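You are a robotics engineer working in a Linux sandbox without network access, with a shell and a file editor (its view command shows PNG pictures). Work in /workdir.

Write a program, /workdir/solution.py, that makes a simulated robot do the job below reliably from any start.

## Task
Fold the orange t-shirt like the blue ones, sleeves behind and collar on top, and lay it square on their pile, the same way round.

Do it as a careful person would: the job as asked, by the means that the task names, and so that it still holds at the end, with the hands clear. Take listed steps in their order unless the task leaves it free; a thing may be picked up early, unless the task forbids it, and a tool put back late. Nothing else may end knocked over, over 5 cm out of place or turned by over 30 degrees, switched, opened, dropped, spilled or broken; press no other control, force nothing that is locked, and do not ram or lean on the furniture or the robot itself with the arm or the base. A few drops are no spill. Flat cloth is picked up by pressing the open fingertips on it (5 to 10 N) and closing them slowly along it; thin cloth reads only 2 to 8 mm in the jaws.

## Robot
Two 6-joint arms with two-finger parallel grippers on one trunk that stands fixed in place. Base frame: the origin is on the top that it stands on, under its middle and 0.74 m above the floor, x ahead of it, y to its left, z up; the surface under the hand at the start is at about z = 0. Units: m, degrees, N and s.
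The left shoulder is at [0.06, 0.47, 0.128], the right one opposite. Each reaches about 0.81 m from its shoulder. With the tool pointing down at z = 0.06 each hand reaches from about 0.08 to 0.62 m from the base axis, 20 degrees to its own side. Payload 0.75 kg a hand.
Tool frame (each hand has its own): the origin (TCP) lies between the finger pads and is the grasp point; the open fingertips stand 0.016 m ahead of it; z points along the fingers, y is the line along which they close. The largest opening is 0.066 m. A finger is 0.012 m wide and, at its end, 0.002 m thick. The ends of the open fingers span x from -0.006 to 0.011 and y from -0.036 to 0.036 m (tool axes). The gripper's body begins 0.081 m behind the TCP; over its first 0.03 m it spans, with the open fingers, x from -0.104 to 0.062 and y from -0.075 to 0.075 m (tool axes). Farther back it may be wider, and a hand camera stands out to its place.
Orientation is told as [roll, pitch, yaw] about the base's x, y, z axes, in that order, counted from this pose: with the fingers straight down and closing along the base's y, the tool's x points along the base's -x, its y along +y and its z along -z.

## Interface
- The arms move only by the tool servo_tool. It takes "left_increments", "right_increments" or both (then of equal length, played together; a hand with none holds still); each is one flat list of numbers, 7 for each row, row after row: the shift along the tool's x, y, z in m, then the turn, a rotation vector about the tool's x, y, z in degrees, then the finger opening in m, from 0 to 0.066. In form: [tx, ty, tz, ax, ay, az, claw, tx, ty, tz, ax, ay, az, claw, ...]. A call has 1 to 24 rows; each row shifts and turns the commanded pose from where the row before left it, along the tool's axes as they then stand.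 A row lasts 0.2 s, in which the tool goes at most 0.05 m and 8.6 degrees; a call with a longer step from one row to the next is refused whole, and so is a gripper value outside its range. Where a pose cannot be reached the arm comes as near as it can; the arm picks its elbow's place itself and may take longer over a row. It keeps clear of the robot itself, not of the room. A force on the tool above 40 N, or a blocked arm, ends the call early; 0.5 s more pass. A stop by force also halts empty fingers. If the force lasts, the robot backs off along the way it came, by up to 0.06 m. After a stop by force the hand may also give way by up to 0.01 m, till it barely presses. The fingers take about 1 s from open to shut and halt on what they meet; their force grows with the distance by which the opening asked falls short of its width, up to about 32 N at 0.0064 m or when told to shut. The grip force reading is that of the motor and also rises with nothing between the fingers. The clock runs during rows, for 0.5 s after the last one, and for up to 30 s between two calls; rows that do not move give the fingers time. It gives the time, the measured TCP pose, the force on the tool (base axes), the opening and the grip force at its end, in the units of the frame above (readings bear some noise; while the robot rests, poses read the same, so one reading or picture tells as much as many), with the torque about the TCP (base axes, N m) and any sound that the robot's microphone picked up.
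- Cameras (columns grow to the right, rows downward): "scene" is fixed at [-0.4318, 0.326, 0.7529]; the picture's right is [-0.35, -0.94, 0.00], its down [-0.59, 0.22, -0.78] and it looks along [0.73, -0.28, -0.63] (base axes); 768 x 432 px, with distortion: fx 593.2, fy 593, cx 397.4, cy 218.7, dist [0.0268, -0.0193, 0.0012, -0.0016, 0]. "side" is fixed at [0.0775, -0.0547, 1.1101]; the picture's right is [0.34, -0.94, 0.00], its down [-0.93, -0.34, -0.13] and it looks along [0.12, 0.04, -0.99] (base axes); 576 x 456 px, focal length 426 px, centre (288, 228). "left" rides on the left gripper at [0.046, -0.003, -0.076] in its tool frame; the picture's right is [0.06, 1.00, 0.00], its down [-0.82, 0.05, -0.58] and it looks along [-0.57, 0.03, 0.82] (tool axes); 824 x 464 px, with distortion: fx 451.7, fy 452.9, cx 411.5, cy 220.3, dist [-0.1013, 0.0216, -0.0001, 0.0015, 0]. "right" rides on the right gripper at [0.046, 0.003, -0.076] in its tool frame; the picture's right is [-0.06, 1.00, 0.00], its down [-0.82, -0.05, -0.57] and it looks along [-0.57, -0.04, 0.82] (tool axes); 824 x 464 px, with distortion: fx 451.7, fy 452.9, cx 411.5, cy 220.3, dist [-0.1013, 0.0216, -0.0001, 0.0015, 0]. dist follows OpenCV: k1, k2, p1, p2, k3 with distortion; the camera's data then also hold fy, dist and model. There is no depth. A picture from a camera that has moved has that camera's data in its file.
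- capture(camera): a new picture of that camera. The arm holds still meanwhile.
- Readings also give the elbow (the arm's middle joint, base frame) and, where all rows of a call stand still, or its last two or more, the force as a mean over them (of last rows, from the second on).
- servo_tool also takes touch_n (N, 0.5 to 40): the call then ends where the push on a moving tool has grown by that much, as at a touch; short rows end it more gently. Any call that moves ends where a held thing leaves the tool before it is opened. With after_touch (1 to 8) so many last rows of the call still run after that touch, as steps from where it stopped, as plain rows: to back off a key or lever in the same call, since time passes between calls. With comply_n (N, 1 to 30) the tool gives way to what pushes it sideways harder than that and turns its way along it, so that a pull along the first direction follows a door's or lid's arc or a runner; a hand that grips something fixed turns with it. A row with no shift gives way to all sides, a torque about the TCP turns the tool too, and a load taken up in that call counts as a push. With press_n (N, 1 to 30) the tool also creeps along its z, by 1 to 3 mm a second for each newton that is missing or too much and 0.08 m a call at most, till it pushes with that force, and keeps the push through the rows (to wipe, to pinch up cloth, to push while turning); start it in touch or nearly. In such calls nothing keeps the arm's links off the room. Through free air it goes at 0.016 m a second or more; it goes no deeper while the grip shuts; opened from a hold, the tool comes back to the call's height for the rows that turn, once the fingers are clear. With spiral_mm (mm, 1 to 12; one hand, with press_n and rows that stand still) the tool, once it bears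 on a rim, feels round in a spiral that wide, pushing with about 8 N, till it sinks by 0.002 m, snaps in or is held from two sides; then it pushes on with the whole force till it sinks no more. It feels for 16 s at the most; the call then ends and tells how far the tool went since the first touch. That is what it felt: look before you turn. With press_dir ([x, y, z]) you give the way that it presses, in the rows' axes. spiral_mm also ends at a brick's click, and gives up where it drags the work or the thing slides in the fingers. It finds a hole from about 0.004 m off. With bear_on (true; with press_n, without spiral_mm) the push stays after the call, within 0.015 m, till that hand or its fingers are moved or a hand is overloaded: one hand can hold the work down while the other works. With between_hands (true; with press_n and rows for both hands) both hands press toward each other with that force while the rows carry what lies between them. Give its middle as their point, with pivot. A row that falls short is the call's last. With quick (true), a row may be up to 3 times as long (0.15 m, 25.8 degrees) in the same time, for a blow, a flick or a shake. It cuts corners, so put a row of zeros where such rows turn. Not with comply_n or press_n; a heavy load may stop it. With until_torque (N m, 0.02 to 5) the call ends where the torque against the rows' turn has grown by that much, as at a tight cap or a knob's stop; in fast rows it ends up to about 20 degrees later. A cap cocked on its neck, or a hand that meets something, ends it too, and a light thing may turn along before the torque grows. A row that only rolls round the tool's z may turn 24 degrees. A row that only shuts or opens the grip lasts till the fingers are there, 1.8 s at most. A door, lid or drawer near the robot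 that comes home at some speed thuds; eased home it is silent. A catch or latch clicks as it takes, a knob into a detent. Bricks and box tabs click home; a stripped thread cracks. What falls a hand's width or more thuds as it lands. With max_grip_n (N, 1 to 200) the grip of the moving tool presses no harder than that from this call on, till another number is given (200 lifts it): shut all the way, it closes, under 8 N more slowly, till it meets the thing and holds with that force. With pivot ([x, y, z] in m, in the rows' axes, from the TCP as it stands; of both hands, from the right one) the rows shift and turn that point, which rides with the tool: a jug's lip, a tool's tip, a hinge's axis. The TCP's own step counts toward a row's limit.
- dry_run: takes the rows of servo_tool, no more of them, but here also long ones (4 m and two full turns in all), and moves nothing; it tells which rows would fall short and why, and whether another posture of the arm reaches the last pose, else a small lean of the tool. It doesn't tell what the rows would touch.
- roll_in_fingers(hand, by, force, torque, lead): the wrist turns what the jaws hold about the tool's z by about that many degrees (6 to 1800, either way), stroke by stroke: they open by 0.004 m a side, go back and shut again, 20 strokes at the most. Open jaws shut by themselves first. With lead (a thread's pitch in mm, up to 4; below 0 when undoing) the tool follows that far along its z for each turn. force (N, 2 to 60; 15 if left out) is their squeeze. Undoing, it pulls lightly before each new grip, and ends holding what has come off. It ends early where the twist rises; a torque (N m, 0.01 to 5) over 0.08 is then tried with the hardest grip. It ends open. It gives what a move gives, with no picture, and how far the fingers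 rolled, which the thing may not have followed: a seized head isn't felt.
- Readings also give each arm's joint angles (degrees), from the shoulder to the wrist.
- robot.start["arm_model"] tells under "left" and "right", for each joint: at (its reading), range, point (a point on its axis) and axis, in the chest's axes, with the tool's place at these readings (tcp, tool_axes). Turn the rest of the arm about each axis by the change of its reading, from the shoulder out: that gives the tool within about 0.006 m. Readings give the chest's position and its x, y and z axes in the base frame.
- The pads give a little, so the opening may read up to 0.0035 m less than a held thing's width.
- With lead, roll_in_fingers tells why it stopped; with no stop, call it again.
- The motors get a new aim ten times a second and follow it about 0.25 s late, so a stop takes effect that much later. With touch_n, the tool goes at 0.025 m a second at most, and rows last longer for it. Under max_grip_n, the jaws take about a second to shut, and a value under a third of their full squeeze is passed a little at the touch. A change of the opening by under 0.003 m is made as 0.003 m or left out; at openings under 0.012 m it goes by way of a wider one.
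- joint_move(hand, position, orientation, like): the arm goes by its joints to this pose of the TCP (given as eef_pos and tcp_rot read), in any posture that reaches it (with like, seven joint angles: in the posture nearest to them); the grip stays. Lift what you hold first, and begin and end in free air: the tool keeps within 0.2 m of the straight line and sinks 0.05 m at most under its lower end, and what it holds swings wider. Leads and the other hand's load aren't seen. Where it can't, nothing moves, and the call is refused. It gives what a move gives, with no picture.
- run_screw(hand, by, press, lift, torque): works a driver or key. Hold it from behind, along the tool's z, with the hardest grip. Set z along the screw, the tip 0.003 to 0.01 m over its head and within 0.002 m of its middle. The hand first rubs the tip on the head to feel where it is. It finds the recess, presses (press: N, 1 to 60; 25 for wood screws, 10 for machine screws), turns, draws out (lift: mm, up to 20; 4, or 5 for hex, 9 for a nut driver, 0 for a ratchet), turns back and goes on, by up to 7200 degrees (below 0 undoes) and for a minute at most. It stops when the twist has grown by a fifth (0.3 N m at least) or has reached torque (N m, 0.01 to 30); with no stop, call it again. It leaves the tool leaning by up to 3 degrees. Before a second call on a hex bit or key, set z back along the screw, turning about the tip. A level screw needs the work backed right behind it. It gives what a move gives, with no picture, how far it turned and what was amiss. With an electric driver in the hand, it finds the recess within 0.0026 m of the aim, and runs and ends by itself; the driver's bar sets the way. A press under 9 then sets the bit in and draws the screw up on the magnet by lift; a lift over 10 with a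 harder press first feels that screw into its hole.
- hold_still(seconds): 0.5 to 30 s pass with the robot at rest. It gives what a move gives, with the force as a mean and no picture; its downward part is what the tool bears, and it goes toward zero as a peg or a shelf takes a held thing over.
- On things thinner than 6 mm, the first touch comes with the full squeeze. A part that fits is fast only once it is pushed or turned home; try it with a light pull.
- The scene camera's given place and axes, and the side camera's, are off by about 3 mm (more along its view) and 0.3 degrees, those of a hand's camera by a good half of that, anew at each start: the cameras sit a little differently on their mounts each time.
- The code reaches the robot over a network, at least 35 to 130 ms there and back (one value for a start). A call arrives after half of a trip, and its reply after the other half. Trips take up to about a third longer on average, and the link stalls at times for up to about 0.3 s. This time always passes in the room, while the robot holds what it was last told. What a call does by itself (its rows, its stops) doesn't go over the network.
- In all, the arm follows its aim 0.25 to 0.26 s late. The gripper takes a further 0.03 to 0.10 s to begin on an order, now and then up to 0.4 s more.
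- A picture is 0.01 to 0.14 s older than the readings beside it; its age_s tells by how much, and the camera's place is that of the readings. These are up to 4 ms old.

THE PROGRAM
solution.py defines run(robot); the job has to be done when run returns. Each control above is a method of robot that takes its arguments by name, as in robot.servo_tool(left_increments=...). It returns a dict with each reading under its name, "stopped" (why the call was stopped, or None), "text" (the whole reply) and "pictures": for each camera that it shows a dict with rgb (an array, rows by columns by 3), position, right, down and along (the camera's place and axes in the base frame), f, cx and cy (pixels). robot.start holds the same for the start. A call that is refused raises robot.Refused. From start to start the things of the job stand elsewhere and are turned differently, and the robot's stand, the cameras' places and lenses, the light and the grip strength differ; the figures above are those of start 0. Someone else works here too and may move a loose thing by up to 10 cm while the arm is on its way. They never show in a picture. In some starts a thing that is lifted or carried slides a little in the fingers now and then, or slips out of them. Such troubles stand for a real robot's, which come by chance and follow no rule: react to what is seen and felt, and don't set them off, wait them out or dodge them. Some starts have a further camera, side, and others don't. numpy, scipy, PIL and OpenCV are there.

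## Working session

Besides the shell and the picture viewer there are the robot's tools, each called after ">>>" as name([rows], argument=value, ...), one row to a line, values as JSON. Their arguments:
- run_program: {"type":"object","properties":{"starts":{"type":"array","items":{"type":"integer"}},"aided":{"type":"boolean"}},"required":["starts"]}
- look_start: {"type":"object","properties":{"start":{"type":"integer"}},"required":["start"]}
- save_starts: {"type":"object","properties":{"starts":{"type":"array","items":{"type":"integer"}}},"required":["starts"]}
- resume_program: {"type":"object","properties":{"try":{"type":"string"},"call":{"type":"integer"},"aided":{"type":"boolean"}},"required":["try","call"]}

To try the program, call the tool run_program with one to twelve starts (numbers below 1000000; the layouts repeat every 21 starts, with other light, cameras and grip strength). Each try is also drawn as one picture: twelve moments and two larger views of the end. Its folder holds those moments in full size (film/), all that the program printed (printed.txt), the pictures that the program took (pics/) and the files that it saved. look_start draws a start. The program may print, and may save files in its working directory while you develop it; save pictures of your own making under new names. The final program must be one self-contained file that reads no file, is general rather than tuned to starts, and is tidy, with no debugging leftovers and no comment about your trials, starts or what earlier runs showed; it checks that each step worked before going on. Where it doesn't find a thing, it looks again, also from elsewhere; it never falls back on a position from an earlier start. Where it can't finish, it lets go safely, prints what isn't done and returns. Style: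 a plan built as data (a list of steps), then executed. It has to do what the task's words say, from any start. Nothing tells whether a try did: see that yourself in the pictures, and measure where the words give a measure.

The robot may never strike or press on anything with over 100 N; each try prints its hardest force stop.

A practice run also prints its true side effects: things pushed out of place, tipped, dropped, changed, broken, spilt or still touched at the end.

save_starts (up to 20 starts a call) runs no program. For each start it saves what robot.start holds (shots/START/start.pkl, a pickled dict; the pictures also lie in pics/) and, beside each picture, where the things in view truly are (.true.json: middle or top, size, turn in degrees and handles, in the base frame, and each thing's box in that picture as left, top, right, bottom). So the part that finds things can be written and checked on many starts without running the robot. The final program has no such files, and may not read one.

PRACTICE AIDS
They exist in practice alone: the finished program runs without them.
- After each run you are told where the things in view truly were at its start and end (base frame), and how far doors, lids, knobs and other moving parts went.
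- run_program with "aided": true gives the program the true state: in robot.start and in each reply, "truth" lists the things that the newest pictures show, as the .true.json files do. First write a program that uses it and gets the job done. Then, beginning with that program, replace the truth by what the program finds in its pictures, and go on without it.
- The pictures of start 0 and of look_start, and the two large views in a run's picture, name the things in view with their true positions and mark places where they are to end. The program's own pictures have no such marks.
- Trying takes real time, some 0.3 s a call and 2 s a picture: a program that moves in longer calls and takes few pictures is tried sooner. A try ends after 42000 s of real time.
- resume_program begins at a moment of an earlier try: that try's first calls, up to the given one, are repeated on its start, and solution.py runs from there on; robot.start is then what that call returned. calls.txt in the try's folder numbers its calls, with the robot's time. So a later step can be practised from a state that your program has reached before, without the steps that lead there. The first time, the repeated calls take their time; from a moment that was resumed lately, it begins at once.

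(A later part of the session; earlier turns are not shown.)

View /workdir/view/a.png

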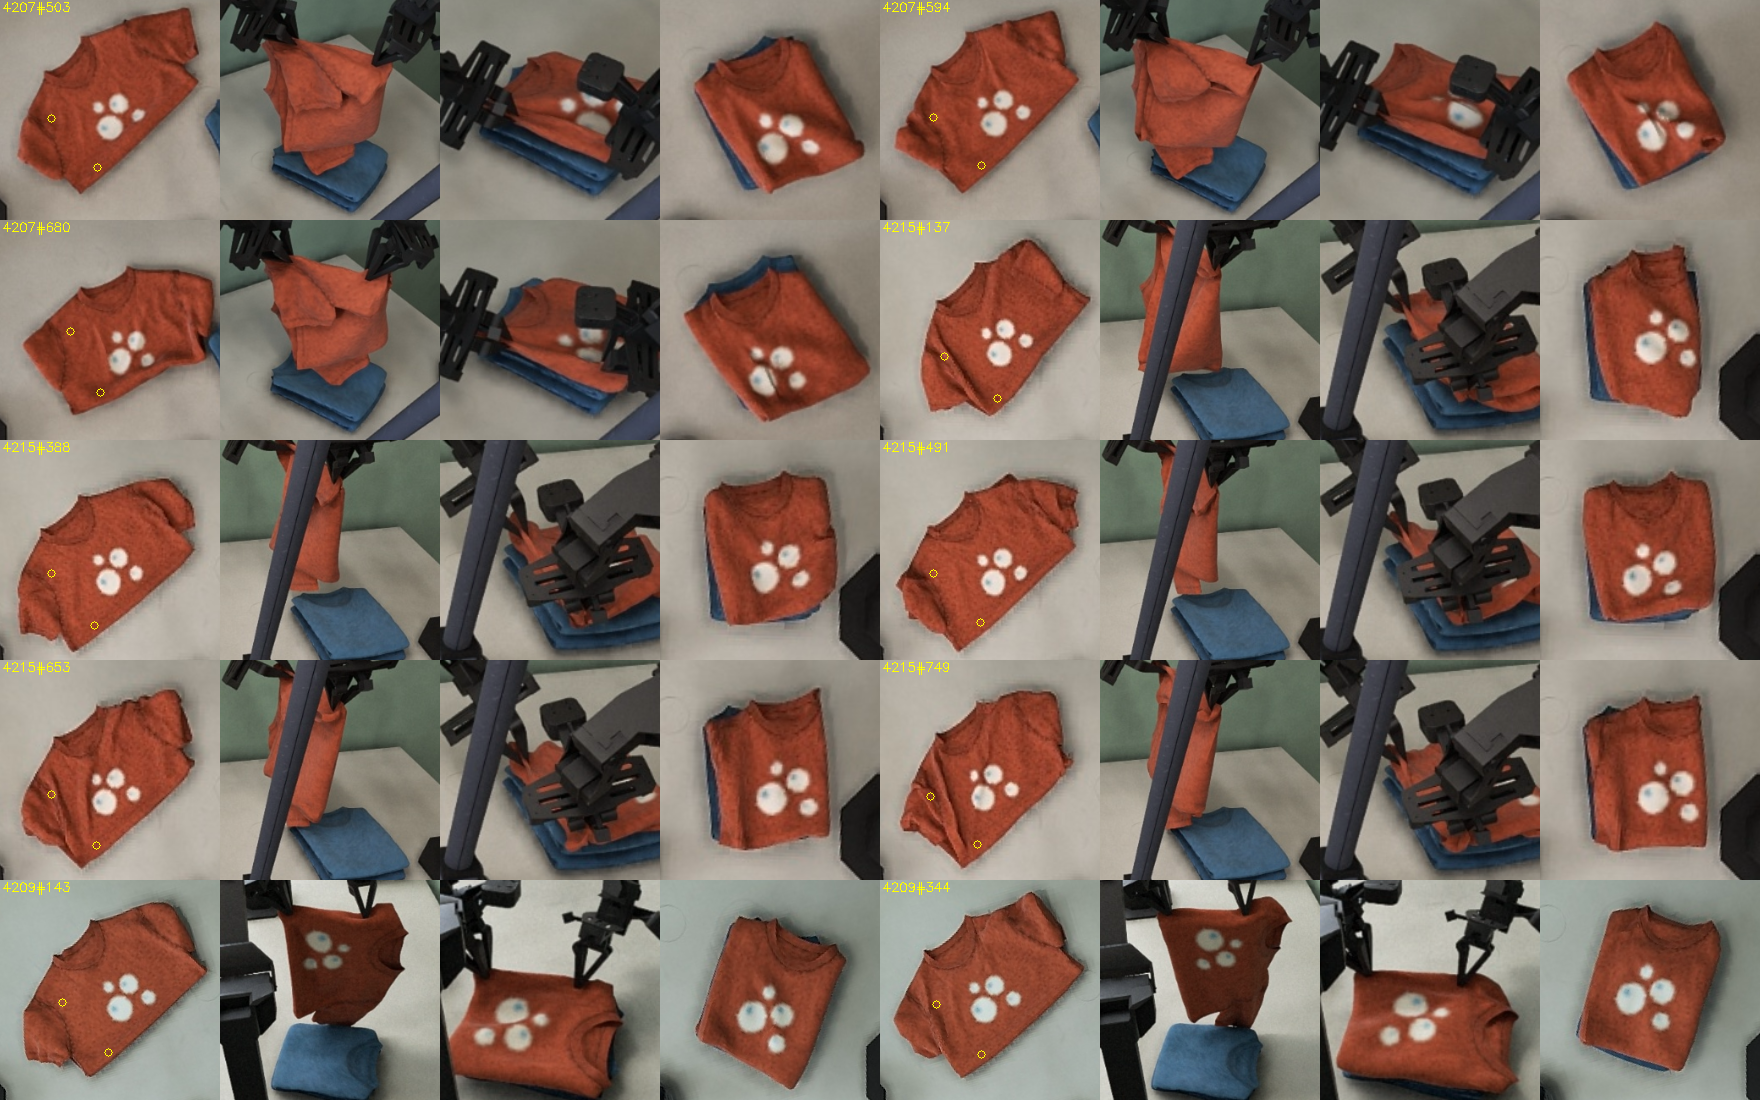

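```bash
cd /workdir; ls; wc -l src/*.py solution.py; cat src/a_head.py
```

```text
__pycache__
dev
log.txt
pics
runs
shots
solution.py
src
src_036
src_037
src_038
src_051
src_059
src_061
src_069
src_070
src_072
start0
view
   151 src/a_head.py
   252 src/b_see.py
   401 src/c_arms.py
   493 src/d_job.py
  1297 solution.py
  2594 total
"""Fold the orange t-shirt and lay it on the pile of blue ones.

The heap is drawn out long and opened by its ends until the neck shows.  The
shirt is then spread face up by its shoulders, hung over its middle line and laid
down with the hem behind, and at last laid on the pile in a sideways zigzag that
turns both sleeves under.  A look from above comes before every step, and the
step is chosen by what it shows.

Units are metres and degrees; places on the table are complex numbers x + iy.
"""
from collections import namedtuple
from contextlib import suppress

import cv2
import numpy as np
from scipy import ndimage
from scipy.optimize import minimize
from scipy.spatial.distance import cdist
from scipy.spatial.transform import Rotation

HANDS = ("left", "right")
TRUNK = 0j
SHOULDER = {"left": 0.06 + 0.47j, "right": 0.06 - 0.47j}
SHOULDER_Z, UPPER_ARM, FOREARM, WRIST_TO_TIP = 0.128, 0.306, 0.3, 0.216
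TCP_TO_TIP = np.array([0.0025, 0.0, 0.016])
CAMERA_TO_TIP = np.array([-0.0435, 0.0, 0.092])
CAMERA_DOWN = np.array([36, -11, 160])    # the tilt, lean and spin at which a hand's camera looks down
TOOL_DOWN = Rotation.from_euler("y", 180, degrees=True)
WIDE_OPEN, FOUR_LAYERS, EMPTY = 0.066, 0.0037, 0.0009    # finger openings
SAG = 0.02          # how far a hand sinks for each metre that it reaches out
SPIN_LIMIT = 160
FAR_LIMIT = 0.57    # the hands' bodies stay short of this x
CLEAR_OF_TRUNK = 0.21    # the x at which both hands pass the trunk
WORK_MIDDLE = 0.31 + 0.15j

# The shirt, as lengths towards the collar + i * lengths to the left of the neck's middle.
HALF_WIDTH = 0.147
PRINT = -0.145 + 0.005j
NECK = np.array([-0.032 - 0.098j, -0.052j, -0.010 - 0.028j, -0.013, -0.010 + 0.028j,
                 0.052j, -0.032 + 0.098j])
SLEEVE = np.array([-0.010 + 0.028j, 0.052j, -0.05 + 0.135j, -0.125 + 0.228j, -0.2 + 0.165j])
HEM = np.array([0.1 + 0.149j, 0.149j, -0.149j, 0.1 - 0.149j])    # from the hem's middle
SHOULDER_PINCH = -0.081 + 0.143j
COLLAR_RUN, SHOULDER_RUN, SLEEVE_RUN = 0.088, 0.15, 0.175    # along the outline from the neck's middle

# A folded shirt, from its middle.
PILE_LENGTH, PILE_WIDTH, PILE_TOP = 0.229, 0.189, 0.042
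PILE_SIDE = np.array([0.102, 0.105 + 0.028j, 0.1145 + 0.052j, 0.092 + 0.0945j,
                      -0.108 + 0.0945j, -0.1145 + 0.088j])
PILE_OUTLINE = np.r_[PILE_SIDE, PILE_SIDE[::-1].conj(), PILE_SIDE[0]]
FAR_CORNERS = np.array([PILE_SIDE[3].conj(), PILE_SIDE[3]])
PACKAGE_TOP = PILE_TOP + 0.012    # where the outline of the orange shirt lies when it is on the pile
PRINT_AREA = 0.0041


class Trouble(Exception):
    """A step did not go as it should."""


class OutOfReach(Trouble):
    """A step cannot be begun as the shirt lies; nothing has moved."""


# ---------------------------------------------------------------- plane geometry

def heading(degrees):
    return np.exp(1j * np.radians(degrees))


def angle(direction):
    return np.angle(direction, deg=True)


def unit(direction):
    return direction / (abs(direction) + 1e-12)


def wrap(degrees):
    return (degrees + 180) % 360 - 180


def raised(places, z):
    """Places on the table as points at the height z."""
    places = np.asarray(places)
    return np.stack([places.real, places.imag, np.broadcast_to(z, places.shape)], -1)


def below(points):
    points = np.asarray(points)
    return points[..., 0] + 1j * points[..., 1]


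def spaced(line, step):
    """Points at even steps along a polyline."""
    run = np.r_[0, np.cumsum(abs(np.diff(line)))]
    return np.interp(np.arange(0, run[-1], step), run, line)


class Frame(namedtuple("Frame", "origin axis")):
    """A shirt's own coordinates: towards the collar + i * to the left."""

    def __call__(self, own):
        return self.origin + self.axis * own

    def own(self, places):
        return (places - self.origin) / self.axis


def span(own, along=None, across=None):
    """Least and greatest coordinate of the points on a line across or along the shirt."""
    if across is None:
        line = own.imag[abs(own.real - along) < 0.003]
    else:
        line = own.real[abs(own.imag - across) < 0.003]
    return np.array([line.min(), line.max()]) if len(line) else np.zeros(2)


# ---------------------------------------------------------------- places and ways of the fold

HANG_PLACE = {"left": 0.16 + 0.31j, "right": 0.2 + 0.14j}
TRAIL_END = 0.5 - 0.06j
LANDING = ((-0.08, 0.085), (0, 0.02))    # distances past the end of a laying, and heights
BACKWARD_LANDING = ((-0.06, 0.1), (0.005, 0.052), (-0.03, 0.016))    # keeps cloth ahead of the hands from rolling under
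PILE_SEARCH = (0.2 - 0.2j, 0.35 - 0.3j, 0.35 - 0.05j)
CLOSE_UP = PILE_TOP + 0.14    # a hand camera's height for a close look at the pile
FOLD_PLACE = Frame(0.228 + 0.088j, heading(45))    # the crease of the halved shirt
HALF_LINE = 0.072    # from the print's middle down to the crease
FOLD_LINE = 0.102    # from the shirt's middle line out to where it is hung for the side folds

# The hands' way over the pile: towards the collar, the left and the right hand to the left of the
# pile's middle, height over the pile, the left and the right hand's roll, and the right hand's rise.
SHORT_DRAG = np.array([[0.005, 0.095, 0.09, 0.315, 0, 0, 0],
                       [-0.002, 0.035, 0.035, 0.277, 0, 0, 0],
                       [-0.009, -0.03, -0.03, 0.256, 0, 0, 0],
                       [-0.012, -0.03, -0.085, 0.212, 0, 0, 0],
                       [-0.01, -0.03, -0.108, 0.138, 0, 0, 0.013],
                       [-0.008, -0.03, -0.083, 0.113, 0, 0, 0.017],
                       [-0.006, 0, -0.02, 0.09, -15, 0, 0.017],
                       [-0.003, 0.045, 0.042, 0.05, -35, -5, 0.008],
                       [0.002, 0.075, 0.083, 0.022, -45, -10, 0]])
LONG_DRAG = np.array([[0.006, 0.1, 0.085, 0.305, 0, 0, 0],
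                      [0.001, 0.04, 0.04, 0.262, 0, 0, 0],
                      [-0.004, -0.035, -0.035, 0.237, 0, 0, 0],
                      [-0.002, -0.095, -0.108, 0.182, 0, 0, 0],
                      [0, -0.1, -0.14, 0.135, 0, 0, 0],
                      [0.002, -0.082, -0.103, 0.135, 0, 0, 0],
                      [0.002, -0.026, -0.035, 0.118, 0, 0, 0],
                      [0.003, 0.04, 0.042, 0.066, -35, -5, 0],
                      [0.004, 0.069, 0.078, 0.022, -45, -10, 0]])
```

```bash
cd /workdir; cat src/d_job.py | sed -n 1,520p
```

```text
# ---------------------------------------------------------------- looking

class Job:
    """What is known of the shirt and the pile, and what has been done so far."""

    def __init__(self, robot):
        self.arms = Arms(robot)
        self.cameras = [name for name in ("side", "scene") if name in robot.start["pictures"]]
        self.shirt = self.pile = self.package = None
        self.pile_in_view = None    # the pile in a hand's picture, where the side camera doesn't show it
        self.pile_from_above = False
        self.taken = []      # the steps begun since the last fresh beginning
        self.left_at = {}    # where the last finished step left what it "held", the "neck", "crease" or "package"
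        self.draws = 0       # times drawn out in a row
        self.missed = []     # places where a pinch caught nothing
        self.aim_off = 0     # how far off the aim on the pile has turned out to be
        self.lower = 0       # how much lower the way over the pile has to run for the right width

    def look(self):
        self.package = None
        self.arms.park()
        fixed = {name: self.arms.picture(name) for name in self.cameras}
        if "package" in self.left_at:
            self.look_at_shirt(fixed, PACKAGE_TOP)
            self.look_at_package(fixed)
        else:
            self.look_at_shirt(fixed, 0.005)
            self.look_at_pile(fixed)
        self.arms.park()

    def look_at_shirt(self, fixed, z):
        """Map the shirt from above; the hands' cameras fill in what the fixed one can't see."""
        maps = {name: picture.read(picture.orange, GRID, z) for name, picture in fixed.items()}
        seen, viewed = maps.get("side", np.zeros(CELLS)), np.zeros(CELLS, bool)
        for _ in range(5):
            known = filled(seen, maps["scene"])
            shirt = largest(known > 0.5)
            if area(shirt) < 0.008:
                shirt = abs(GRID - WORK_MIDDLE) < 0.3
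            blind = GRID[largest(grown(shirt, 0.012) & unseen(seen) & ~viewed)]
            if len(blind) < 100:
                break
            place = blind[np.argmin(abs(blind - blind.mean()))]
            picture = self.arms.view(place)
            picture.align(known, z)
            seen = filled(seen, picture.read(picture.orange, GRID, z))
            viewed |= abs(GRID - place) < 0.06
        self.shirt = Shirt(filled(seen, maps["scene"]))

    def look_at_pile(self, fixed):
        self.pile_from_above = False
        for name, picture in fixed.items():
            pile = find_pile(picture)
            if pile:
                self.pile = pile
                self.pile_from_above = name == "side" and picture.covers(pile(1.25 * PILE_OUTLINE), PACKAGE_TOP)
                return
        for place in PILE_SEARCH:
            self.pile = self.pile or find_pile(self.arms.view(place))
        if not self.pile:
            raise Trouble("the blue pile is not in sight")

    def look_at_package(self, fixed):
        """Compare the shirt with the pile from where the pile was measured."""
        if self.pile_from_above:
            self.package = Package(fixed["side"], self.pile)
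        else:
            self.arms.park()
            picture, (origin, axis) = self.arms.view(self.pile.origin), self.pile_in_view
            origin += pile_shift(picture, self.pile_in_view, origin, 0.15)
            self.package = Package(picture, Frame(origin, axis))

    def survey_pile(self):
        """Measure the pile's far corners from close above, where it matters little that a hand's camera aims off."""
        for _ in range(3):
            corners = self.pile(FAR_CORNERS)
            shifts = [pile_shift(self.arms.view(corner, CLOSE_UP), self.pile, corner, 0.05) for corner in corners]
            right, left = corners + shifts
            axis = -1j * unit(left - right)
            self.pile = Frame((left + right) / 2 - FAR_CORNERS.mean() * axis, axis)
            if max(map(abs, shifts)) < 0.022 and abs(abs(left - right) - PILE_WIDTH) < 0.02:
                break
        self.arms.park()
        self.pile_in_view = find_pile(self.arms.view(self.pile.origin))
        self.arms.park()
        if not self.pile_in_view:
            self.pile = None
            raise Trouble("the blue pile is not where it was seen")

    def pinch(self, choices):
        return self.arms.pinch(self.shirt, choices, self.pile)


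# ---------------------------------------------------------------- how the shirt lies
# Each of these gives what its step needs to know, or None where the shirt doesn't lie that way.

def uncrossed(left, right):
    return abs(line_direction(left - right) - 90) < 124


def tips(job):
    """Points of the outline, those farthest from where the shirt was last held first."""
    shirt = job.shirt
    score = abs(shirt.outline - job.left_at.get("held", shirt.places.mean()))
    for place in job.missed:
        score[abs(shirt.outline - place) < 0.04] -= 0.1
    found = []
    for _ in range(8):
        found.append(shirt.corner(score))
        score[abs(shirt.outline - found[-1]) < 0.04] = -1
    return found


def long_ends(job):
    """The two ends of a shirt that was drawn out long enough for them to be corners."""
    low = tips(job)[0]
    held = job.shirt.corner(abs(job.shirt.outline - low))
    return [(low, held)] if job.draws and abs(held - low) > 0.45 - 0.03 * job.draws else None


def diagonals(job):
    """Each end of an open hem with the sleeve across from it; first the pair that ends face up."""
    shirt = job.shirt
    misfit, frame = shirt.best_match(HEM)
    hem = [shirt.nearest(shirt.extreme(frame, 135 * side) - 0.055j * side * frame.axis) for side in (1, -1)]
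    sleeves = [shirt.inside(shirt.extreme(frame, 50 * side), 0.012) for side in (1, -1)]
    found = [ends for ends in ((hem[0], sleeves[1]), (sleeves[0], hem[1]))
             if abs(ends[0] - ends[1]) > 0.32 and uncrossed(*ends)]
    if area(shirt.white) > PRINT_AREA / 7:
        found.reverse()
    return found if found and misfit < 0.0139 and area(shirt.mask) > 0.082 and not job.draws else None


def open_sides(job):
    """Shoulders whose sleeve lies open, each with the hem's corner below it."""
    shirt, found = job.shirt, []
    for mirror, order in ((np.asarray, 1), (np.conj, -1)):
        misfit, frame = shirt.best_match(mirror(SLEEVE)[::order])
        corner, shoulder = shirt.extreme(frame, angle(mirror(heading(150)))), frame(mirror(SHOULDER_PINCH))
        if misfit < 0.0082 and 0.24 < abs(corner - shoulder) < 0.42 and uncrossed(corner, shoulder):
            found.append((misfit, shirt.inside(corner), shoulder))
    return [side[1:] for side in sorted(found)] if found and "held" in job.left_at and not job.draws else None


def along_shoulder(shirt, outline, run):
    """The place to pinch a shoulder, so far along the outline from the neck's middle (left is positive)."""
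    return shirt.inside(outline[round(run / OUTLINE_STEP)], 0.021)


def chest(job):
    """The outline from the neck on of a shirt that was laid flat, the neck's frame, and whether it is face up."""
    shirt = job.shirt
    outline, misfit = shirt.neck(job.left_at.get("neck", np.inf))
    left, right = (along_shoulder(shirt, outline, run) for run in (SHOULDER_RUN, -SHOULDER_RUN))
    frame = Frame(outline[0], -1j * unit(left - right))
    face_up = area(abs(shirt.white - frame(PRINT)) < 0.08) > PRINT_AREA / 7
    print_fits = shirt.print is None or abs(shirt.print - frame(PRINT)) < 0.068
    return (outline, frame, face_up) if print_fits and misfit < (0.008 if face_up else 0.0055) else (None, None, None)


def side_to_turn(job):
    """The far side of a shirt that lies across, face down."""
    outline, frame, face_up = chest(job)
    if outline is None or face_up:
        return None
    side = job.shirt.inside(job.shirt.extreme(frame, 150)), along_shoulder(job.shirt, outline, SLEEVE_RUN)
    return [side] if 0.24 < abs(side[0] - side[1]) < 0.42 and uncrossed(*side) else None


def sleeve_shows(shirt, frame, side):
    """Whether the left (1) or right (-1) sleeve lies out beside the body; the frame is at the print."""
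    own = frame.own(shirt.places)
    return max(max(side * span(own, along=along)) for along in (0, 0.02, 0.04)) > HALF_WIDTH + 0.018


def shoulders(job):
    """The left and right shoulder of a shirt that lies flat, face up, and whether they are taken at their ends.

    A sleeve that is caught in its shoulder, and a hem that is folded behind, fall out of a grip beside the collar.
    """
    shirt = job.shirt
    outline, frame, face_up = chest(job)
    if not face_up or "shoulders" in job.left_at and area(shirt.mask) < 0.09:
        return None
    at_print = Frame(frame(PRINT.real), frame.axis)
    caught = ["crease" in job.left_at or "shoulders" in job.left_at and not sleeve_shows(shirt, at_print, side)
              for side in (1, -1)]
    both = [along_shoulder(shirt, outline, run) for run in np.where(caught, COLLAR_RUN, SHOULDER_RUN) * [1, -1]]
    return (both, not any(caught)) if abs(both[0] - both[1]) > 0.12 and uncrossed(*both) else None


def spread_frame(job):
    """The frame, at the print, of a shirt spread face up with its collar far; and its half width."""
    shirt = job.shirt
    if shirt.print is None:
        return None
    frame, stations = Frame(shirt.print, 1), np.arange(-0.22, -0.095, 0.01)
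    for _ in range(3):
        own = frame.own(shirt.places)
        sides = np.array([span(own, along=along) for along in stations])
        slope, offset = np.polyfit(stations, sides.mean(1), 1)
        frame = Frame(frame(1j * offset), frame.axis * unit(1 + 1j * slope))
    own, half_widths = frame.own(shirt.places), np.diff(sides)[:, 0] / 2
    ends = np.array([span(own, across=across) for across in (-0.06, 0.06)])
    hem = np.array([span(own, across=across)[0] for across in (-FOLD_LINE, FOLD_LINE)])
    checks = [abs(angle(frame.axis)) < 30,
              abs(half_widths - HALF_WIDTH).max() < 0.022,
              np.median(half_widths) > HALF_WIDTH,
              abs(frame.own(shirt.print).imag - PRINT.imag) < 0.02,
              abs(ends - [-0.26, 0.15]).max() < 0.032,
              hem.max() < -0.245,
              sleeve_shows(shirt, frame, 1)]
    return (frame, np.median(half_widths)) if all(checks) else None


def halved_frame(job):
    """The frame, at the crease, of a shirt with its hem folded behind; and its length."""
    shirt = job.shirt
    if shirt.print is None or "crease" not in job.left_at:
        return None
    frame, stations = Frame(shirt.print, FOLD_PLACE.axis), np.arange(-0.09, 0.091, 0.01)
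    for _ in range(3):
        own = frame.own(shirt.places)
        slope, offset = np.polyfit(stations, [span(own, across=across)[0] for across in stations], 1)
        frame = Frame(frame(offset), frame.axis * unit(1 - 1j * slope))
    own = frame.own(shirt.places)
    sides = np.median([span(own, along=along) for along in (0.02, 0.025, 0.03)], 0)
    middle = (sides.mean() - PRINT.imag) / 2
    length = np.mean([span(own, across=middle + across)[1] for across in (-0.055, 0.055)])
    checks = [abs(angle(frame.axis / FOLD_PLACE.axis)) < 25,
              abs(sides - middle - [-HALF_WIDTH, HALF_WIDTH]).max() < 0.04,
              abs(frame.own(shirt.print).real - HALF_LINE) < 0.03,
              -0.019 < length - PILE_LENGTH < 0.024]
    return (Frame(frame(1j * middle), frame.axis), length) if all(checks) else None


def package_shoulders(job):
    """The places beside the collar of a shirt that lies face up on the pile, clear of the pile's edges."""
    if not job.package or job.package.offset is None:
        return None
    own = job.package.places
    sides = np.clip(span(own, along=0.06)[::-1] + [-0.034, 0.034], -0.062, 0.062)
    ends = np.clip([span(own, across=across)[1] - 0.028 for across in sides], 0.04, 0.085)
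    return job.pile(ends + 1j * sides) if sides[0] - sides[1] > 0.09 else None


# ---------------------------------------------------------------- the steps
# Each is given what the look found, and returns where it has left which part of the shirt.

def pair(left, right, middle, direction, opening=0.036):
    """Pinches for both hands on a line that will be carried to a middle and a direction."""
    grips = {}
    for hand, place, side in zip(HANDS, (left, right), (0.14, -0.14)):
        swing = angle((middle + side * heading(direction) - SHOULDER[hand]) / (place - SHOULDER[hand]))
        grips[hand] = Grip(place, left - right, opening, spin=direction - line_direction(left - right) - swing)
    return grips


def trail(arms, hand):
    """Hang the shirt from one hand and lay it out long."""
    over = HANG_PLACE[hand]
    arms.move({hand: [shifted(arms.sent[hand], [0, 0, 0.16]), pose_at((over + WORK_MIDDLE) / 2, 0.36, 20),
                      pose_at(over, 0.54, 40)]}, rest=1)
    arms.check_hold([hand])
    arms.move({hand: [pose_at(over + share * (TRAIL_END - over), z, 38)
                      for share, z in ((0.03, 0.48), (0.55, 0.27), (1, 0.03))]})
    arms.release([hand], 0.035)
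    return {"held": TRAIL_END}


def lay_flat(job, hold, start, end, drop, direction=90, landing=LANDING):
    """Hang the shirt, which reaches `drop` below the hands, and lay it down from start to end."""
    way = unit(end - start)
    hold.go((hold.middle, hold.direction, max(hold.height, 0.14)), (start + 0.09 * way, direction, drop + 0.05), rest=1)
    hold.go((start, direction, drop + 0.01), *((end + on * way, direction, z) for on, z in landing))
    job.arms.release(HANDS, 0.03)
    return {"held": end}


def draw_out(job, tips):
    own = job.pile.own(job.shirt.places)
    on_pile = job.shirt.places[(abs(own.real) < 0.07) & (abs(own.imag) < 0.05)]
    if area(on_pile) > 0.004:
        place = on_pile[np.argmin(abs(on_pile - job.pile(0.05 + 0.04j)))]
        choices = [{hand: Grip(place, job.pile.axis, 0.04, z=PILE_TOP + 0.025)} for hand in reversed(HANDS)]
    else:
        choices = [{hand: Grip(job.shirt.inside(tip), job.shirt.inside(tip) - tip, 0.04)}
                   for hand in HANDS for tip in tips]
    job.taken.clear()
    job.missed.append(tips[0])
    hand, = job.pinch(choices)
    job.missed.clear()
    return trail(job.arms, hand)


def open_by_ends(job, choices):
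    start, end = 0.14 + 0.12j, 0.465 + 0.195j
    hold = Hold(job.arms, job.pinch(pair(*map(job.shirt.inside, ends), start, 105) for ends in choices))
    hold.length = 0.32
    return lay_flat(job, hold, start, end, 0.34, 105)


def lay_across(job, sides):
    """Lay the shirt with its collar to the right, where either hand reaches either shoulder.

    It is drawn towards the robot, so that the held sleeve, which may land on top, is the right one.
    """
    aside = np.clip(job.pile(PILE_OUTLINE).imag.max() + 0.06, 0, 0.04)
    start, end = 0.53 + (0.17 + aside) * 1j, 0.2 + 0.175j + aside * (0.5 + 1j)
    hold = Hold(job.arms, job.pinch(pair(*side, end, 86) for side in sides))
    hold.length = max(hold.length, 0.32)
    return {**lay_flat(job, hold, start, end, 0.35, 86), "neck": end + 0.11 - 0.225j}


def lay_lengthwise(job, hold, landing=LANDING):
    start, end = 0.115 + 0.18j, 0.485 + 0.18j
    return {**lay_flat(job, hold, start, end, 0.38, 90, landing), "neck": end + landing[-1][0] + 0.05}


def spread(job, found):
    both, by_ends = found
    grips = pair(*both, WORK_MIDDLE, 90, 0.036 if by_ends else 0.03)
    hold = Hold(job.arms, job.pinch([grips, dict(reversed(grips.items()))]))
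    hold.length = np.clip(0.26, hold.length + 0.02, hold.length + (0.04 if by_ends else 0.025))
    left_at = lay_lengthwise(job, hold)
    return {**left_at, "shoulders": left_at["held"]} if by_ends else left_at


def take_back(job, shoulders):
    """Lift a poorly laid shirt off the pile, so that it falls open."""
    grips = {hand: Grip(place, (shoulders[0] - shoulders[1]) * side, 0.036, 30, z=PILE_TOP + 0.015)
             for hand, place, side in zip(HANDS, shoulders, (-1, 1))}
    hold = Hold(job.arms, job.pinch([grips]))
    job.taken.clear()
    job.left_at = {}
    hold.length += 0.02
    hold.go((hold.middle, hold.direction, 0.14), (WORK_MIDDLE - 0.15j, 90, 0.36))
    return lay_lengthwise(job, hold, BACKWARD_LANDING)


def fold_hem_behind(job, found):
    """Hang the shirt over its middle line and lay it down with the hem half underneath."""
    frame, half_width = found
    pile = FOLD_PLACE.own(job.pile(PILE_OUTLINE))
    place = Frame(FOLD_PLACE(np.clip(pile.real.max() + 0.06, 0, 0.018)), FOLD_PLACE.axis)
    direction = angle(place.axis) + 90
    sides = frame(-HALF_LINE + (half_width - 0.018) * np.array([1j, -1j]))
    hold = Hold(job.arms, job.pinch([pair(*sides, place.origin, direction, 0.034)]))
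    hold.length += 0.02
    hold.go((hold.middle, hold.direction, 0.12), (place(0.255), direction, 0.25), rest=1)
    hold.go((place(0.25), direction, 0.208), (place(0.06), direction, 0.058, -15, -20),
            (place(0.005), direction, 0.017, -25, -40), step=0.035)
    job.arms.release(HANDS, 0.02)
    return {"crease": place.origin, "neck": place(PILE_LENGTH - 0.01)}


def lay_on_pile(job, found):
    """Hang the shirt from its left fold line and lay it on the pile so that both sides turn under."""
    frame, length = found
    if not job.pile_from_above:
        job.survey_pile()
    crease_end, collar_end = 0.02, 0.155
    hold = Hold(job.arms, job.pinch([{
        "left": Grip(frame(collar_end + 1j * FOLD_LINE), frame.axis, 0.05, -19, FOUR_LAYERS),
        "right": Grip(frame(crease_end + 1j * FOLD_LINE), frame.axis, 0.052, 27, FOUR_LAYERS)}]),
        floor=PILE_TOP + 0.02)
    hold.length += 0.018
    target = Frame(job.pile((crease_end + collar_end - length) / 2 - job.aim_off), job.pile.axis)
    way = zigzag(target, hold.length, job.lower)
    over, direction, z = way[0][:3]
    hold.go((hold.middle - 0.06j * frame.axis, hold.direction, 0.2),
            (max(over.real, CLEAR_OF_TRUNK) + 1j * over.imag, direction, z), rest=1)
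    hold.trim()
    job.left_at = {"package": job.pile.origin}
    hold.go(*way, step=0.03)
    job.arms.release(HANDS)
    return {**job.left_at, "laying": target.origin}


def zigzag(target, length, lower):
    """Waypoints over the pile, with as long a drag as the left arm's reach allows."""
    def furthest(along):
        across = np.arange(-0.2, 0.1, 0.002)
        return across[np.argmax(abs(target(along + length / 2 + 1j * across) - SHOULDER["left"]) < 0.8)]

    share = np.interp(furthest(0), [LONG_DRAG[:, 1].min(), SHORT_DRAG[:, 1].min()], [1, 0])
    way = []
    for along, left, right, z, left_roll, right_roll, rise in SHORT_DRAG + share * (LONG_DRAG - SHORT_DRAG):
        left = max(left, furthest(along))
        tip = target(along + length / 2 + 1j * left)
        direction = angle(target.axis) + np.degrees(np.arcsin(min((left - right) / length, 0.55)))
        half = length / 2 * heading(direction)
        left_roll *= np.clip((0.74 - abs(tip - SHOULDER["left"])) / 0.14, 0, 1)
        right_roll += 25 * np.clip((0.145 - abs(tip - 2 * half - TRUNK)) / 0.03, 0, 1)
        z -= np.interp(z, [0.05, 0.13], [0, lower])
        way.append((tip - half, direction, PILE_TOP + z, left_roll, right_roll, rise))
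    return way


# ---------------------------------------------------------------- the plan

# After each look the last step is taken whose `find` gives something and that has tries left.
Step = namedtuple("Step", "name find act tries")
PLAN = [
    Step("draw the shirt out", tips, draw_out, 1),
    Step("open it by its ends", long_ends, open_by_ends, 2),
    Step("lay it across by a shoulder", open_sides, lay_across, 2),
    Step("open it by hem and sleeve", diagonals, open_by_ends, 2),
    Step("turn it over", side_to_turn, lay_across, 2),
    Step("spread it face up", shoulders, spread, 5),
    Step("fold the hem behind", spread_frame, fold_hem_behind, 3),
    Step("lay it on the pile with the sleeves behind", halved_frame, lay_on_pile, 3),
    Step("take it back off the pile", package_shoulders, take_back, 2),
]
MOST_STEPS, STEPS_TO_REDO = 70, 10


def take_next_step(job):
    for step in reversed(PLAN):
        found = step.find(job) if job.taken.count(step) < step.tries else None
        if found is None:
            continue
        print(step.name)
        job.taken.append(step)
        try:
            job.left_at = step.act(job, found)
        except OutOfReach as trouble:
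            print(f"  {trouble}")
            continue
        job.draws = job.draws + 1 if step is PLAN[0] else 0
        return


def put_down(job):
    """Lay the shirt out long with a hand that still holds it up."""
    arms = job.arms
    carrier = [hand for hand in HANDS if arms.holds(hand) and arms.sent[hand][2] > 0.06][:1]
    others = [hand for hand in HANDS if hand not in carrier and not arms.is_parked(hand)]
    if others:
        arms.release(others, 0.035)
        arms.park(others)
    if carrier:
        job.left_at = {}
        job.left_at, job.draws = trail(arms, *carrier), 1


def let_go(job):
    """Put down whatever the hands still hold, and take them clear, one by one if need be."""
    arms = job.arms
    for move in [lambda: put_down(job)] + [lambda hand=hand: arms.park([hand]) for hand in 2 * HANDS]:
        try:
            move()
        except (Trouble, arms.robot.Refused) as trouble:
            print(f"  while letting go: {trouble}")


def is_to_stay(job, steps_left):
    """Whether the shirt on the pile is neat, or so nearly that one more laying is unlikely to better it."""
    worst = max(job.package.faults.values())
    return worst <= np.interp(steps_left, [STEPS_TO_REDO, 4 * STEPS_TO_REDO], [1.2, 1]) or steps_left < STEPS_TO_REDO


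def learn(job):
    """Correct the next laying by how the last one has come out."""
    package = job.package
    if job.left_at.pop("laying", None) is not None and package.offset is not None and abs(package.too_wide) < 0.04:
        off = job.aim_off + 0.7 * package.offset
        job.aim_off = unit(off) * min(abs(off), 0.025)
        job.lower = np.clip(job.lower + 0.7 * package.too_wide, -0.012, 0.018)


def faults(job):
    shares = job.package.faults if job.package else {"is not folded and on the pile": np.inf}
    return ", ".join(fault for fault, share in shares.items() if share > 1)


def run(robot):
    job = Job(robot)
    for steps_left in range(MOST_STEPS, -1, -1):
        try:
            job.look()
            if not steps_left or job.package and is_to_stay(job, steps_left):
                break
            if job.package:
                print(f"  the shirt {faults(job)}")
                learn(job)
            take_next_step(job)
        except (Trouble, robot.Refused) as trouble:
            print(f"  {trouble}")
            let_go(job)
    print(f"Not done: the shirt {faults(job)}." if faults(job) else "The shirt lies folded on the pile.")
```

```bash
cd /workdir; cat src/b_see.py
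```

```text
# ---------------------------------------------------------------- pictures

CELL, CORNER, CELLS = 0.002, -0.11 - 0.5j, (345, 560)
GRID = CORNER + CELL * (np.arange(CELLS[0])[:, None] + 1j * np.arange(CELLS[1]))
OUTLINE_STEP = 0.004


def on_grid(layer, places):
    """A layer of the table's grid, read at any places."""
    cell = (np.asarray(places) - CORNER) / CELL
    return ndimage.map_coordinates(layer, [cell.real, cell.imag], order=1, output=float)


def grown(mask, distance):
    if not mask.any():
        return mask
    return ndimage.distance_transform_edt(~mask) <= distance / CELL


def largest(mask):
    labels, count = ndimage.label(mask)
    return labels == 1 + np.argmax(np.bincount(labels.ravel())[1:]) if count else mask


def unseen(layer):
    """The hidden parts of a layer; shadows along an edge are too thin to count."""
    return grown(~grown(abs(layer) > 0.5, 0.01), 0.016)


def filled(layer, other):
    """A layer with its unseen parts taken from another."""
    return np.where(unseen(layer) & (abs(other) > abs(layer)), other, layer)


class Picture:
    """A picture in which orange and blue are 1, other things -1, and the dark robot 0."""

    def __init__(self, data):
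        self.data = data
        self.position = np.array(data["position"], float)
        self.axes = np.array([data["right"], data["down"], data["along"]], float)
        rgb = cv2.GaussianBlur(data["rgb"].astype(np.float32), (0, 0), 0.6)
        light = rgb.sum(-1)
        warmth = (1.5 * rgb[..., 0] - 0.5 * light) / (light + 30)
        grey, coloured = abs(warmth) < 0.06, (warmth > 0.2) | (warmth < -0.12)
        table = max(np.percentile(light[grey], 85) if grey.any() else 0,
                    1.7 * np.median(light[coloured]) if coloured.any() else 0)
        bright = light > 0.52 * table
        if (grey & bright).any():
            warmth -= np.median(warmth[grey & bright])
        orange = (warmth > 0.15) & (light > 0.15 * table)
        blue = (warmth < -0.095) & (light > 0.1 * table)
        self.orange = np.where(orange, 1, -1.0 * (bright | blue)).astype(np.float32)
        self.blue = np.where(blue, 1, -1.0 * bright).astype(np.float32) * ~orange
        self.shade = np.log(data["rgb"][..., 0] + 5.0)

    def read(self, layer, places, z):
        """What a layer shows at places at the height z; 0 outside the picture."""
        x, y, depth = np.moveaxis((raised(places, z) - self.position) @ self.axes.T, -1, 0)
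        x, y = x / np.maximum(depth, 1e-3), y / np.maximum(depth, 1e-3)
        r = x * x + y * y
        k1, k2, p1, p2, k3 = self.data.get("dist", (0,) * 5)
        gain = 1 + k1 * r + k2 * r ** 2 + k3 * r ** 3
        column = (x * gain + 2 * p1 * x * y + p2 * (r + 2 * x * x)) * self.data["f"]
        row = (y * gain + p1 * (r + 2 * y * y) + 2 * p2 * x * y) * self.data.get("fy", self.data["f"])
        pixel = [row + self.data["cy"], column + self.data["cx"]]
        return ndimage.map_coordinates(layer, pixel, order=1) * (r < 2)

    def covers(self, places, z):
        return self.read(self.shade, places, z).all()

    def align(self, reference, z):
        """Turn a hand's camera, whose aim reads some degrees off, to agree with a map of the shirt."""
        seen = self.read(self.orange, GRID, z)
        shirt = largest(seen > 0.5)
        rim = grown(shirt, 0.012) & grown(seen < -0.5, 0.012) & (abs(seen) > 0.5)
        if rim.sum() < 300:
            return
        rays, sign = raised(GRID[rim][::4], z) - self.position, np.sign(seen[rim][::4])

        def misfit(turn, layer):
            turned = Rotation.from_rotvec(turn, degrees=True).apply(rays)
            hits = below(self.position + turned * (z - self.position[2]) / turned[:, 2:])
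            return 0.0005 * np.dot(turn, turn) - np.mean(sign * on_grid(layer, hits))

        coarse, fine = (ndimage.gaussian_filter(reference, blur) for blur in (3, 1.2))
        turns = np.mgrid[-6:7, -6:7, -4:5:4].reshape(3, -1).T
        turn = min(turns, key=lambda turn: misfit(turn, coarse))
        turn = minimize(misfit, turn, (fine,), "Nelder-Mead",
                        options={"initial_simplex": turn + np.eye(4, 3), "xatol": 0.05}).x
        self.axes = Rotation.from_rotvec(turn, degrees=True).apply(self.axes)

    def shift_of(self, layer, reference, place, z, radius=0.05):
        """How far a layer lies from its map around a place, and how well the two then agree."""
        reach, play = round(1.4 * radius / CELL), 15

        def patch(size):
            steps = CELL * np.arange(-size, size + 1)
            return place + steps[:, None] + 1j * steps

        seen = self.read(layer, patch(reach), z) * np.exp(-abs(patch(reach) - place) ** 2 / radius ** 2)
        known = on_grid(reference, patch(reach + play))
        score = cv2.matchTemplate(known.astype(np.float32), seen.astype(np.float32), cv2.TM_CCORR)
        shifts = place - patch(play)
        best = np.argmax(score - 1.2e5 * abs(shifts) ** 2)
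        return shifts.flat[best], score.flat[best] / (abs(seen).sum() + 1)


def area(cells):
    return np.count_nonzero(cells) * CELL ** 2


def cloth_and_print(seen):
    """The cells of a map that belong to the orange shirt, and those of its white print."""
    orange = largest(ndimage.binary_closing(seen > 0))
    cloth = ndimage.binary_fill_holes(orange)
    return cloth, ndimage.binary_opening(cloth & ~orange & (seen < -0.5), iterations=2)


class Shirt:
    """The orange shirt as seen from above."""

    def __init__(self, seen):
        self.seen = seen
        self.mask, white = cloth_and_print(seen)
        if area(self.mask) < 0.008:
            raise Trouble("the orange shirt is not in sight")
        self.places, self.white = GRID[self.mask], GRID[white]
        self.print = self.white.mean() if 0.6 < area(white) / PRINT_AREA < 1.45 else None
        smooth = ndimage.gaussian_filter(self.mask.astype(float), 1) > 0.5
        contours = cv2.findContours(smooth.astype(np.uint8), cv2.RETR_EXTERNAL, cv2.CHAIN_APPROX_NONE)[0]
        columns, rows = max(contours, key=len)[:, 0].T
        line = ndimage.gaussian_filter1d(GRID[rows, columns], 1.5, mode="wrap")
        if (line.conj() * np.roll(line, -1)).imag.sum() < 0:
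            line = line[::-1]
        self.outline = line = spaced(np.r_[line, line[0]], OUTLINE_STEP)
        before, after = np.roll(line, 6), np.roll(line, -6)
        self.sharpness = ((before - line) / unit(after - before)).imag

    def inside(self, place, depth=0.02):
        """The place that far in from a point of the outline."""
        near = self.places[abs(self.places - place) < 0.04]
        return place + depth * unit(near.mean() - place)

    def nearest(self, place):
        return self.outline[np.argmin(abs(self.outline - place))]

    def match(self, shape):
        """For each point of the outline, how far the stretch from there on is from a shape, and its frame."""
        shape = spaced(shape, OUTLINE_STEP)
        count, middle = len(self.outline), shape.mean()
        stretch = self.outline[(np.arange(count)[:, None] + np.arange(len(shape))) % count]
        turn = unit(stretch @ (shape - middle).conj())
        origin = stretch.mean(1) - turn * middle
        misfit = np.sqrt(np.mean(abs(stretch - origin[:, None] - turn[:, None] * shape) ** 2, 1))
        return misfit, list(map(Frame, origin, turn))

    def best_match(self, shape):
        misfit, frames = self.match(shape)
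        return misfit.min(), frames[misfit.argmin()]

    def corner(self, score):
        """The point of the outline with the best score, sharp corners preferred."""
        return self.outline[np.argmax(score + 2.5 * self.sharpness)]

    def extreme(self, frame, direction):
        """The corner that lies farthest in a direction of a frame."""
        return self.corner((frame.own(self.outline) / heading(direction)).real)

    def neck(self, expected):
        """The outline, begun where it is most like the neck's middle near a place, and how far from it it is."""
        half = round(abs(np.diff(NECK)).sum() / 2 / OUTLINE_STEP)
        misfit = np.roll(self.match(NECK)[0], half) + (abs(self.outline - expected) > 0.08)
        return np.roll(self.outline, -np.argmin(misfit)), misfit.min()


def fit_pile(picture, guess, reach, turn):
    """The pile's frame near a guess, and the share of its outline that the picture confirms."""
    own = spaced(PILE_OUTLINE, 0.008)
    outward = -1j * unit(np.roll(own, -1) - np.roll(own, 1))

    def edges(pose, blur):
        frame = Frame(pose[0] + 1j * pose[1], heading(300 * pose[2]))
        places, normals = frame(own), frame.axis * outward
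        facing = ((below(picture.position) - places) / normals).real > 0
        depths = blur * np.array([[-1.5], [-0.9], [-0.3], [0.3], [0.9], [1.5]])
        blue = picture.read(picture.blue, places + depths * normals, np.where(facing, 0.006, PILE_TOP - 0.004))
        return frame, (blue[:3].mean(0) - blue[3:].mean(0)) / 2

    def misfit(pose, blur):
        return -edges(pose, blur)[1].mean()

    steps, turns = np.arange(-reach, reach + 1e-6, 0.015), np.arange(-turn, turn + 1, 10)
    poses = [(guess.origin.real + x, guess.origin.imag + y, (angle(guess.axis) + t) / 300)
             for x in steps for y in steps for t in turns]
    pose = np.array(min(poses, key=lambda pose: misfit(pose, 0.015)))
    for blur in (0.012, 0.005):
        pose = minimize(misfit, pose, (blur,), "Nelder-Mead",
                        options={"initial_simplex": pose + blur * np.eye(4, 3), "xatol": 3e-4}).x
    frame, found = edges(pose, 0.008)
    return frame, np.mean(found > 0.4)


def find_pile(picture):
    """The frame of the blue pile in a picture, or None."""
    blue = largest(picture.read(picture.blue, GRID, PILE_TOP) > 0.5)
    if area(blue) < 0.01:
        return None
    frame, confirmed = fit_pile(picture, Frame(GRID[blue].mean(), 1), 0.06, 50)
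    return frame if confirmed > 0.33 else None


def pile_shift(picture, pile, place, radius):
    """How far the pile's edges around a place lie off its frame in a hand's picture."""
    own = pile.own(GRID)
    collar_end = np.interp(abs(own.imag), PILE_SIDE[:4].imag, PILE_SIDE[:4].real)
    inside = (abs(own.imag) < PILE_WIDTH / 2) & (own.real > -PILE_LENGTH / 2) & (own.real < collar_end)
    return picture.shift_of(picture.blue, 2.0 * inside - 1, place, PILE_TOP - 0.004, radius)[0]


class Package:
    """The shirt on the pile: how far off it lies, and its faults, each as a share of what is allowed."""

    def __init__(self, picture, pile):
        steps = np.arange(-0.2, 0.2, CELL)
        own = steps[:, None] + 1j * steps
        orange, blue, shade = (picture.read(layer, pile(own), PACKAGE_TOP)
                               for layer in (picture.orange, picture.blue, picture.shade))
        cloth, white = cloth_and_print(orange)
        self.offset, self.faults = None, {"does not lie face up on the pile": np.inf}
        if area(white) < PRINT_AREA / 2:
            return
        self.places = places = own[cloth]
        middle = own[white].mean() - 1j * PRINT.imag
        size = np.array([PILE_LENGTH, PILE_WIDTH])
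        ends = np.median([span(places, across=across) for across in (-0.06, -0.045, 0.045, 0.06)], 0)
        sides = np.median([span(places, along=along) for along in (-0.08, -0.04, 0, 0.04)], 0)
        edges = np.array([ends, sides]) - size[:, None] * [-0.5, 0.5]
        beyond = np.maximum(abs(own.real) - size[0] / 2, abs(own.imag) - size[1] / 2)
        collar = (own.real > 0.035) & (abs((own - middle).imag) < 0.06)
        plain = ndimage.binary_erosion(orange > 0.9, iterations=4) & cloth & ~collar
        self.offset = (places.real.min() + places.real.max()) / 2 + 1j * edges[1, 1]
        self.too_wide = np.ptp(sides) - PILE_WIDTH
        self.faults = {
            "has an edge off the pile's": abs(edges).max() / 0.022,
            "differs from the pile in size": abs([np.ptp(places.real), np.ptp(places.imag)] - size).max() / 0.024,
            "sticks out": beyond[cloth].max() / 0.017,
            "is not square": abs(PILE_OUTLINE[:, None] - places).min(1).max() / 0.036,
            "has its collar off the middle": abs(middle.imag - sides.mean()) / 0.02,
            "has a fold across its print": (1 - area(white) / PRINT_AREA) / 0.11,
            "is not smooth": np.percentile(ndimage.gaussian_gradient_magnitude(shade, 1.2)[plain], 95) / 0.068,
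            "lies beside the pile": area((blue > 0.5) & (beyond > 0.025)) / 0.002}
```

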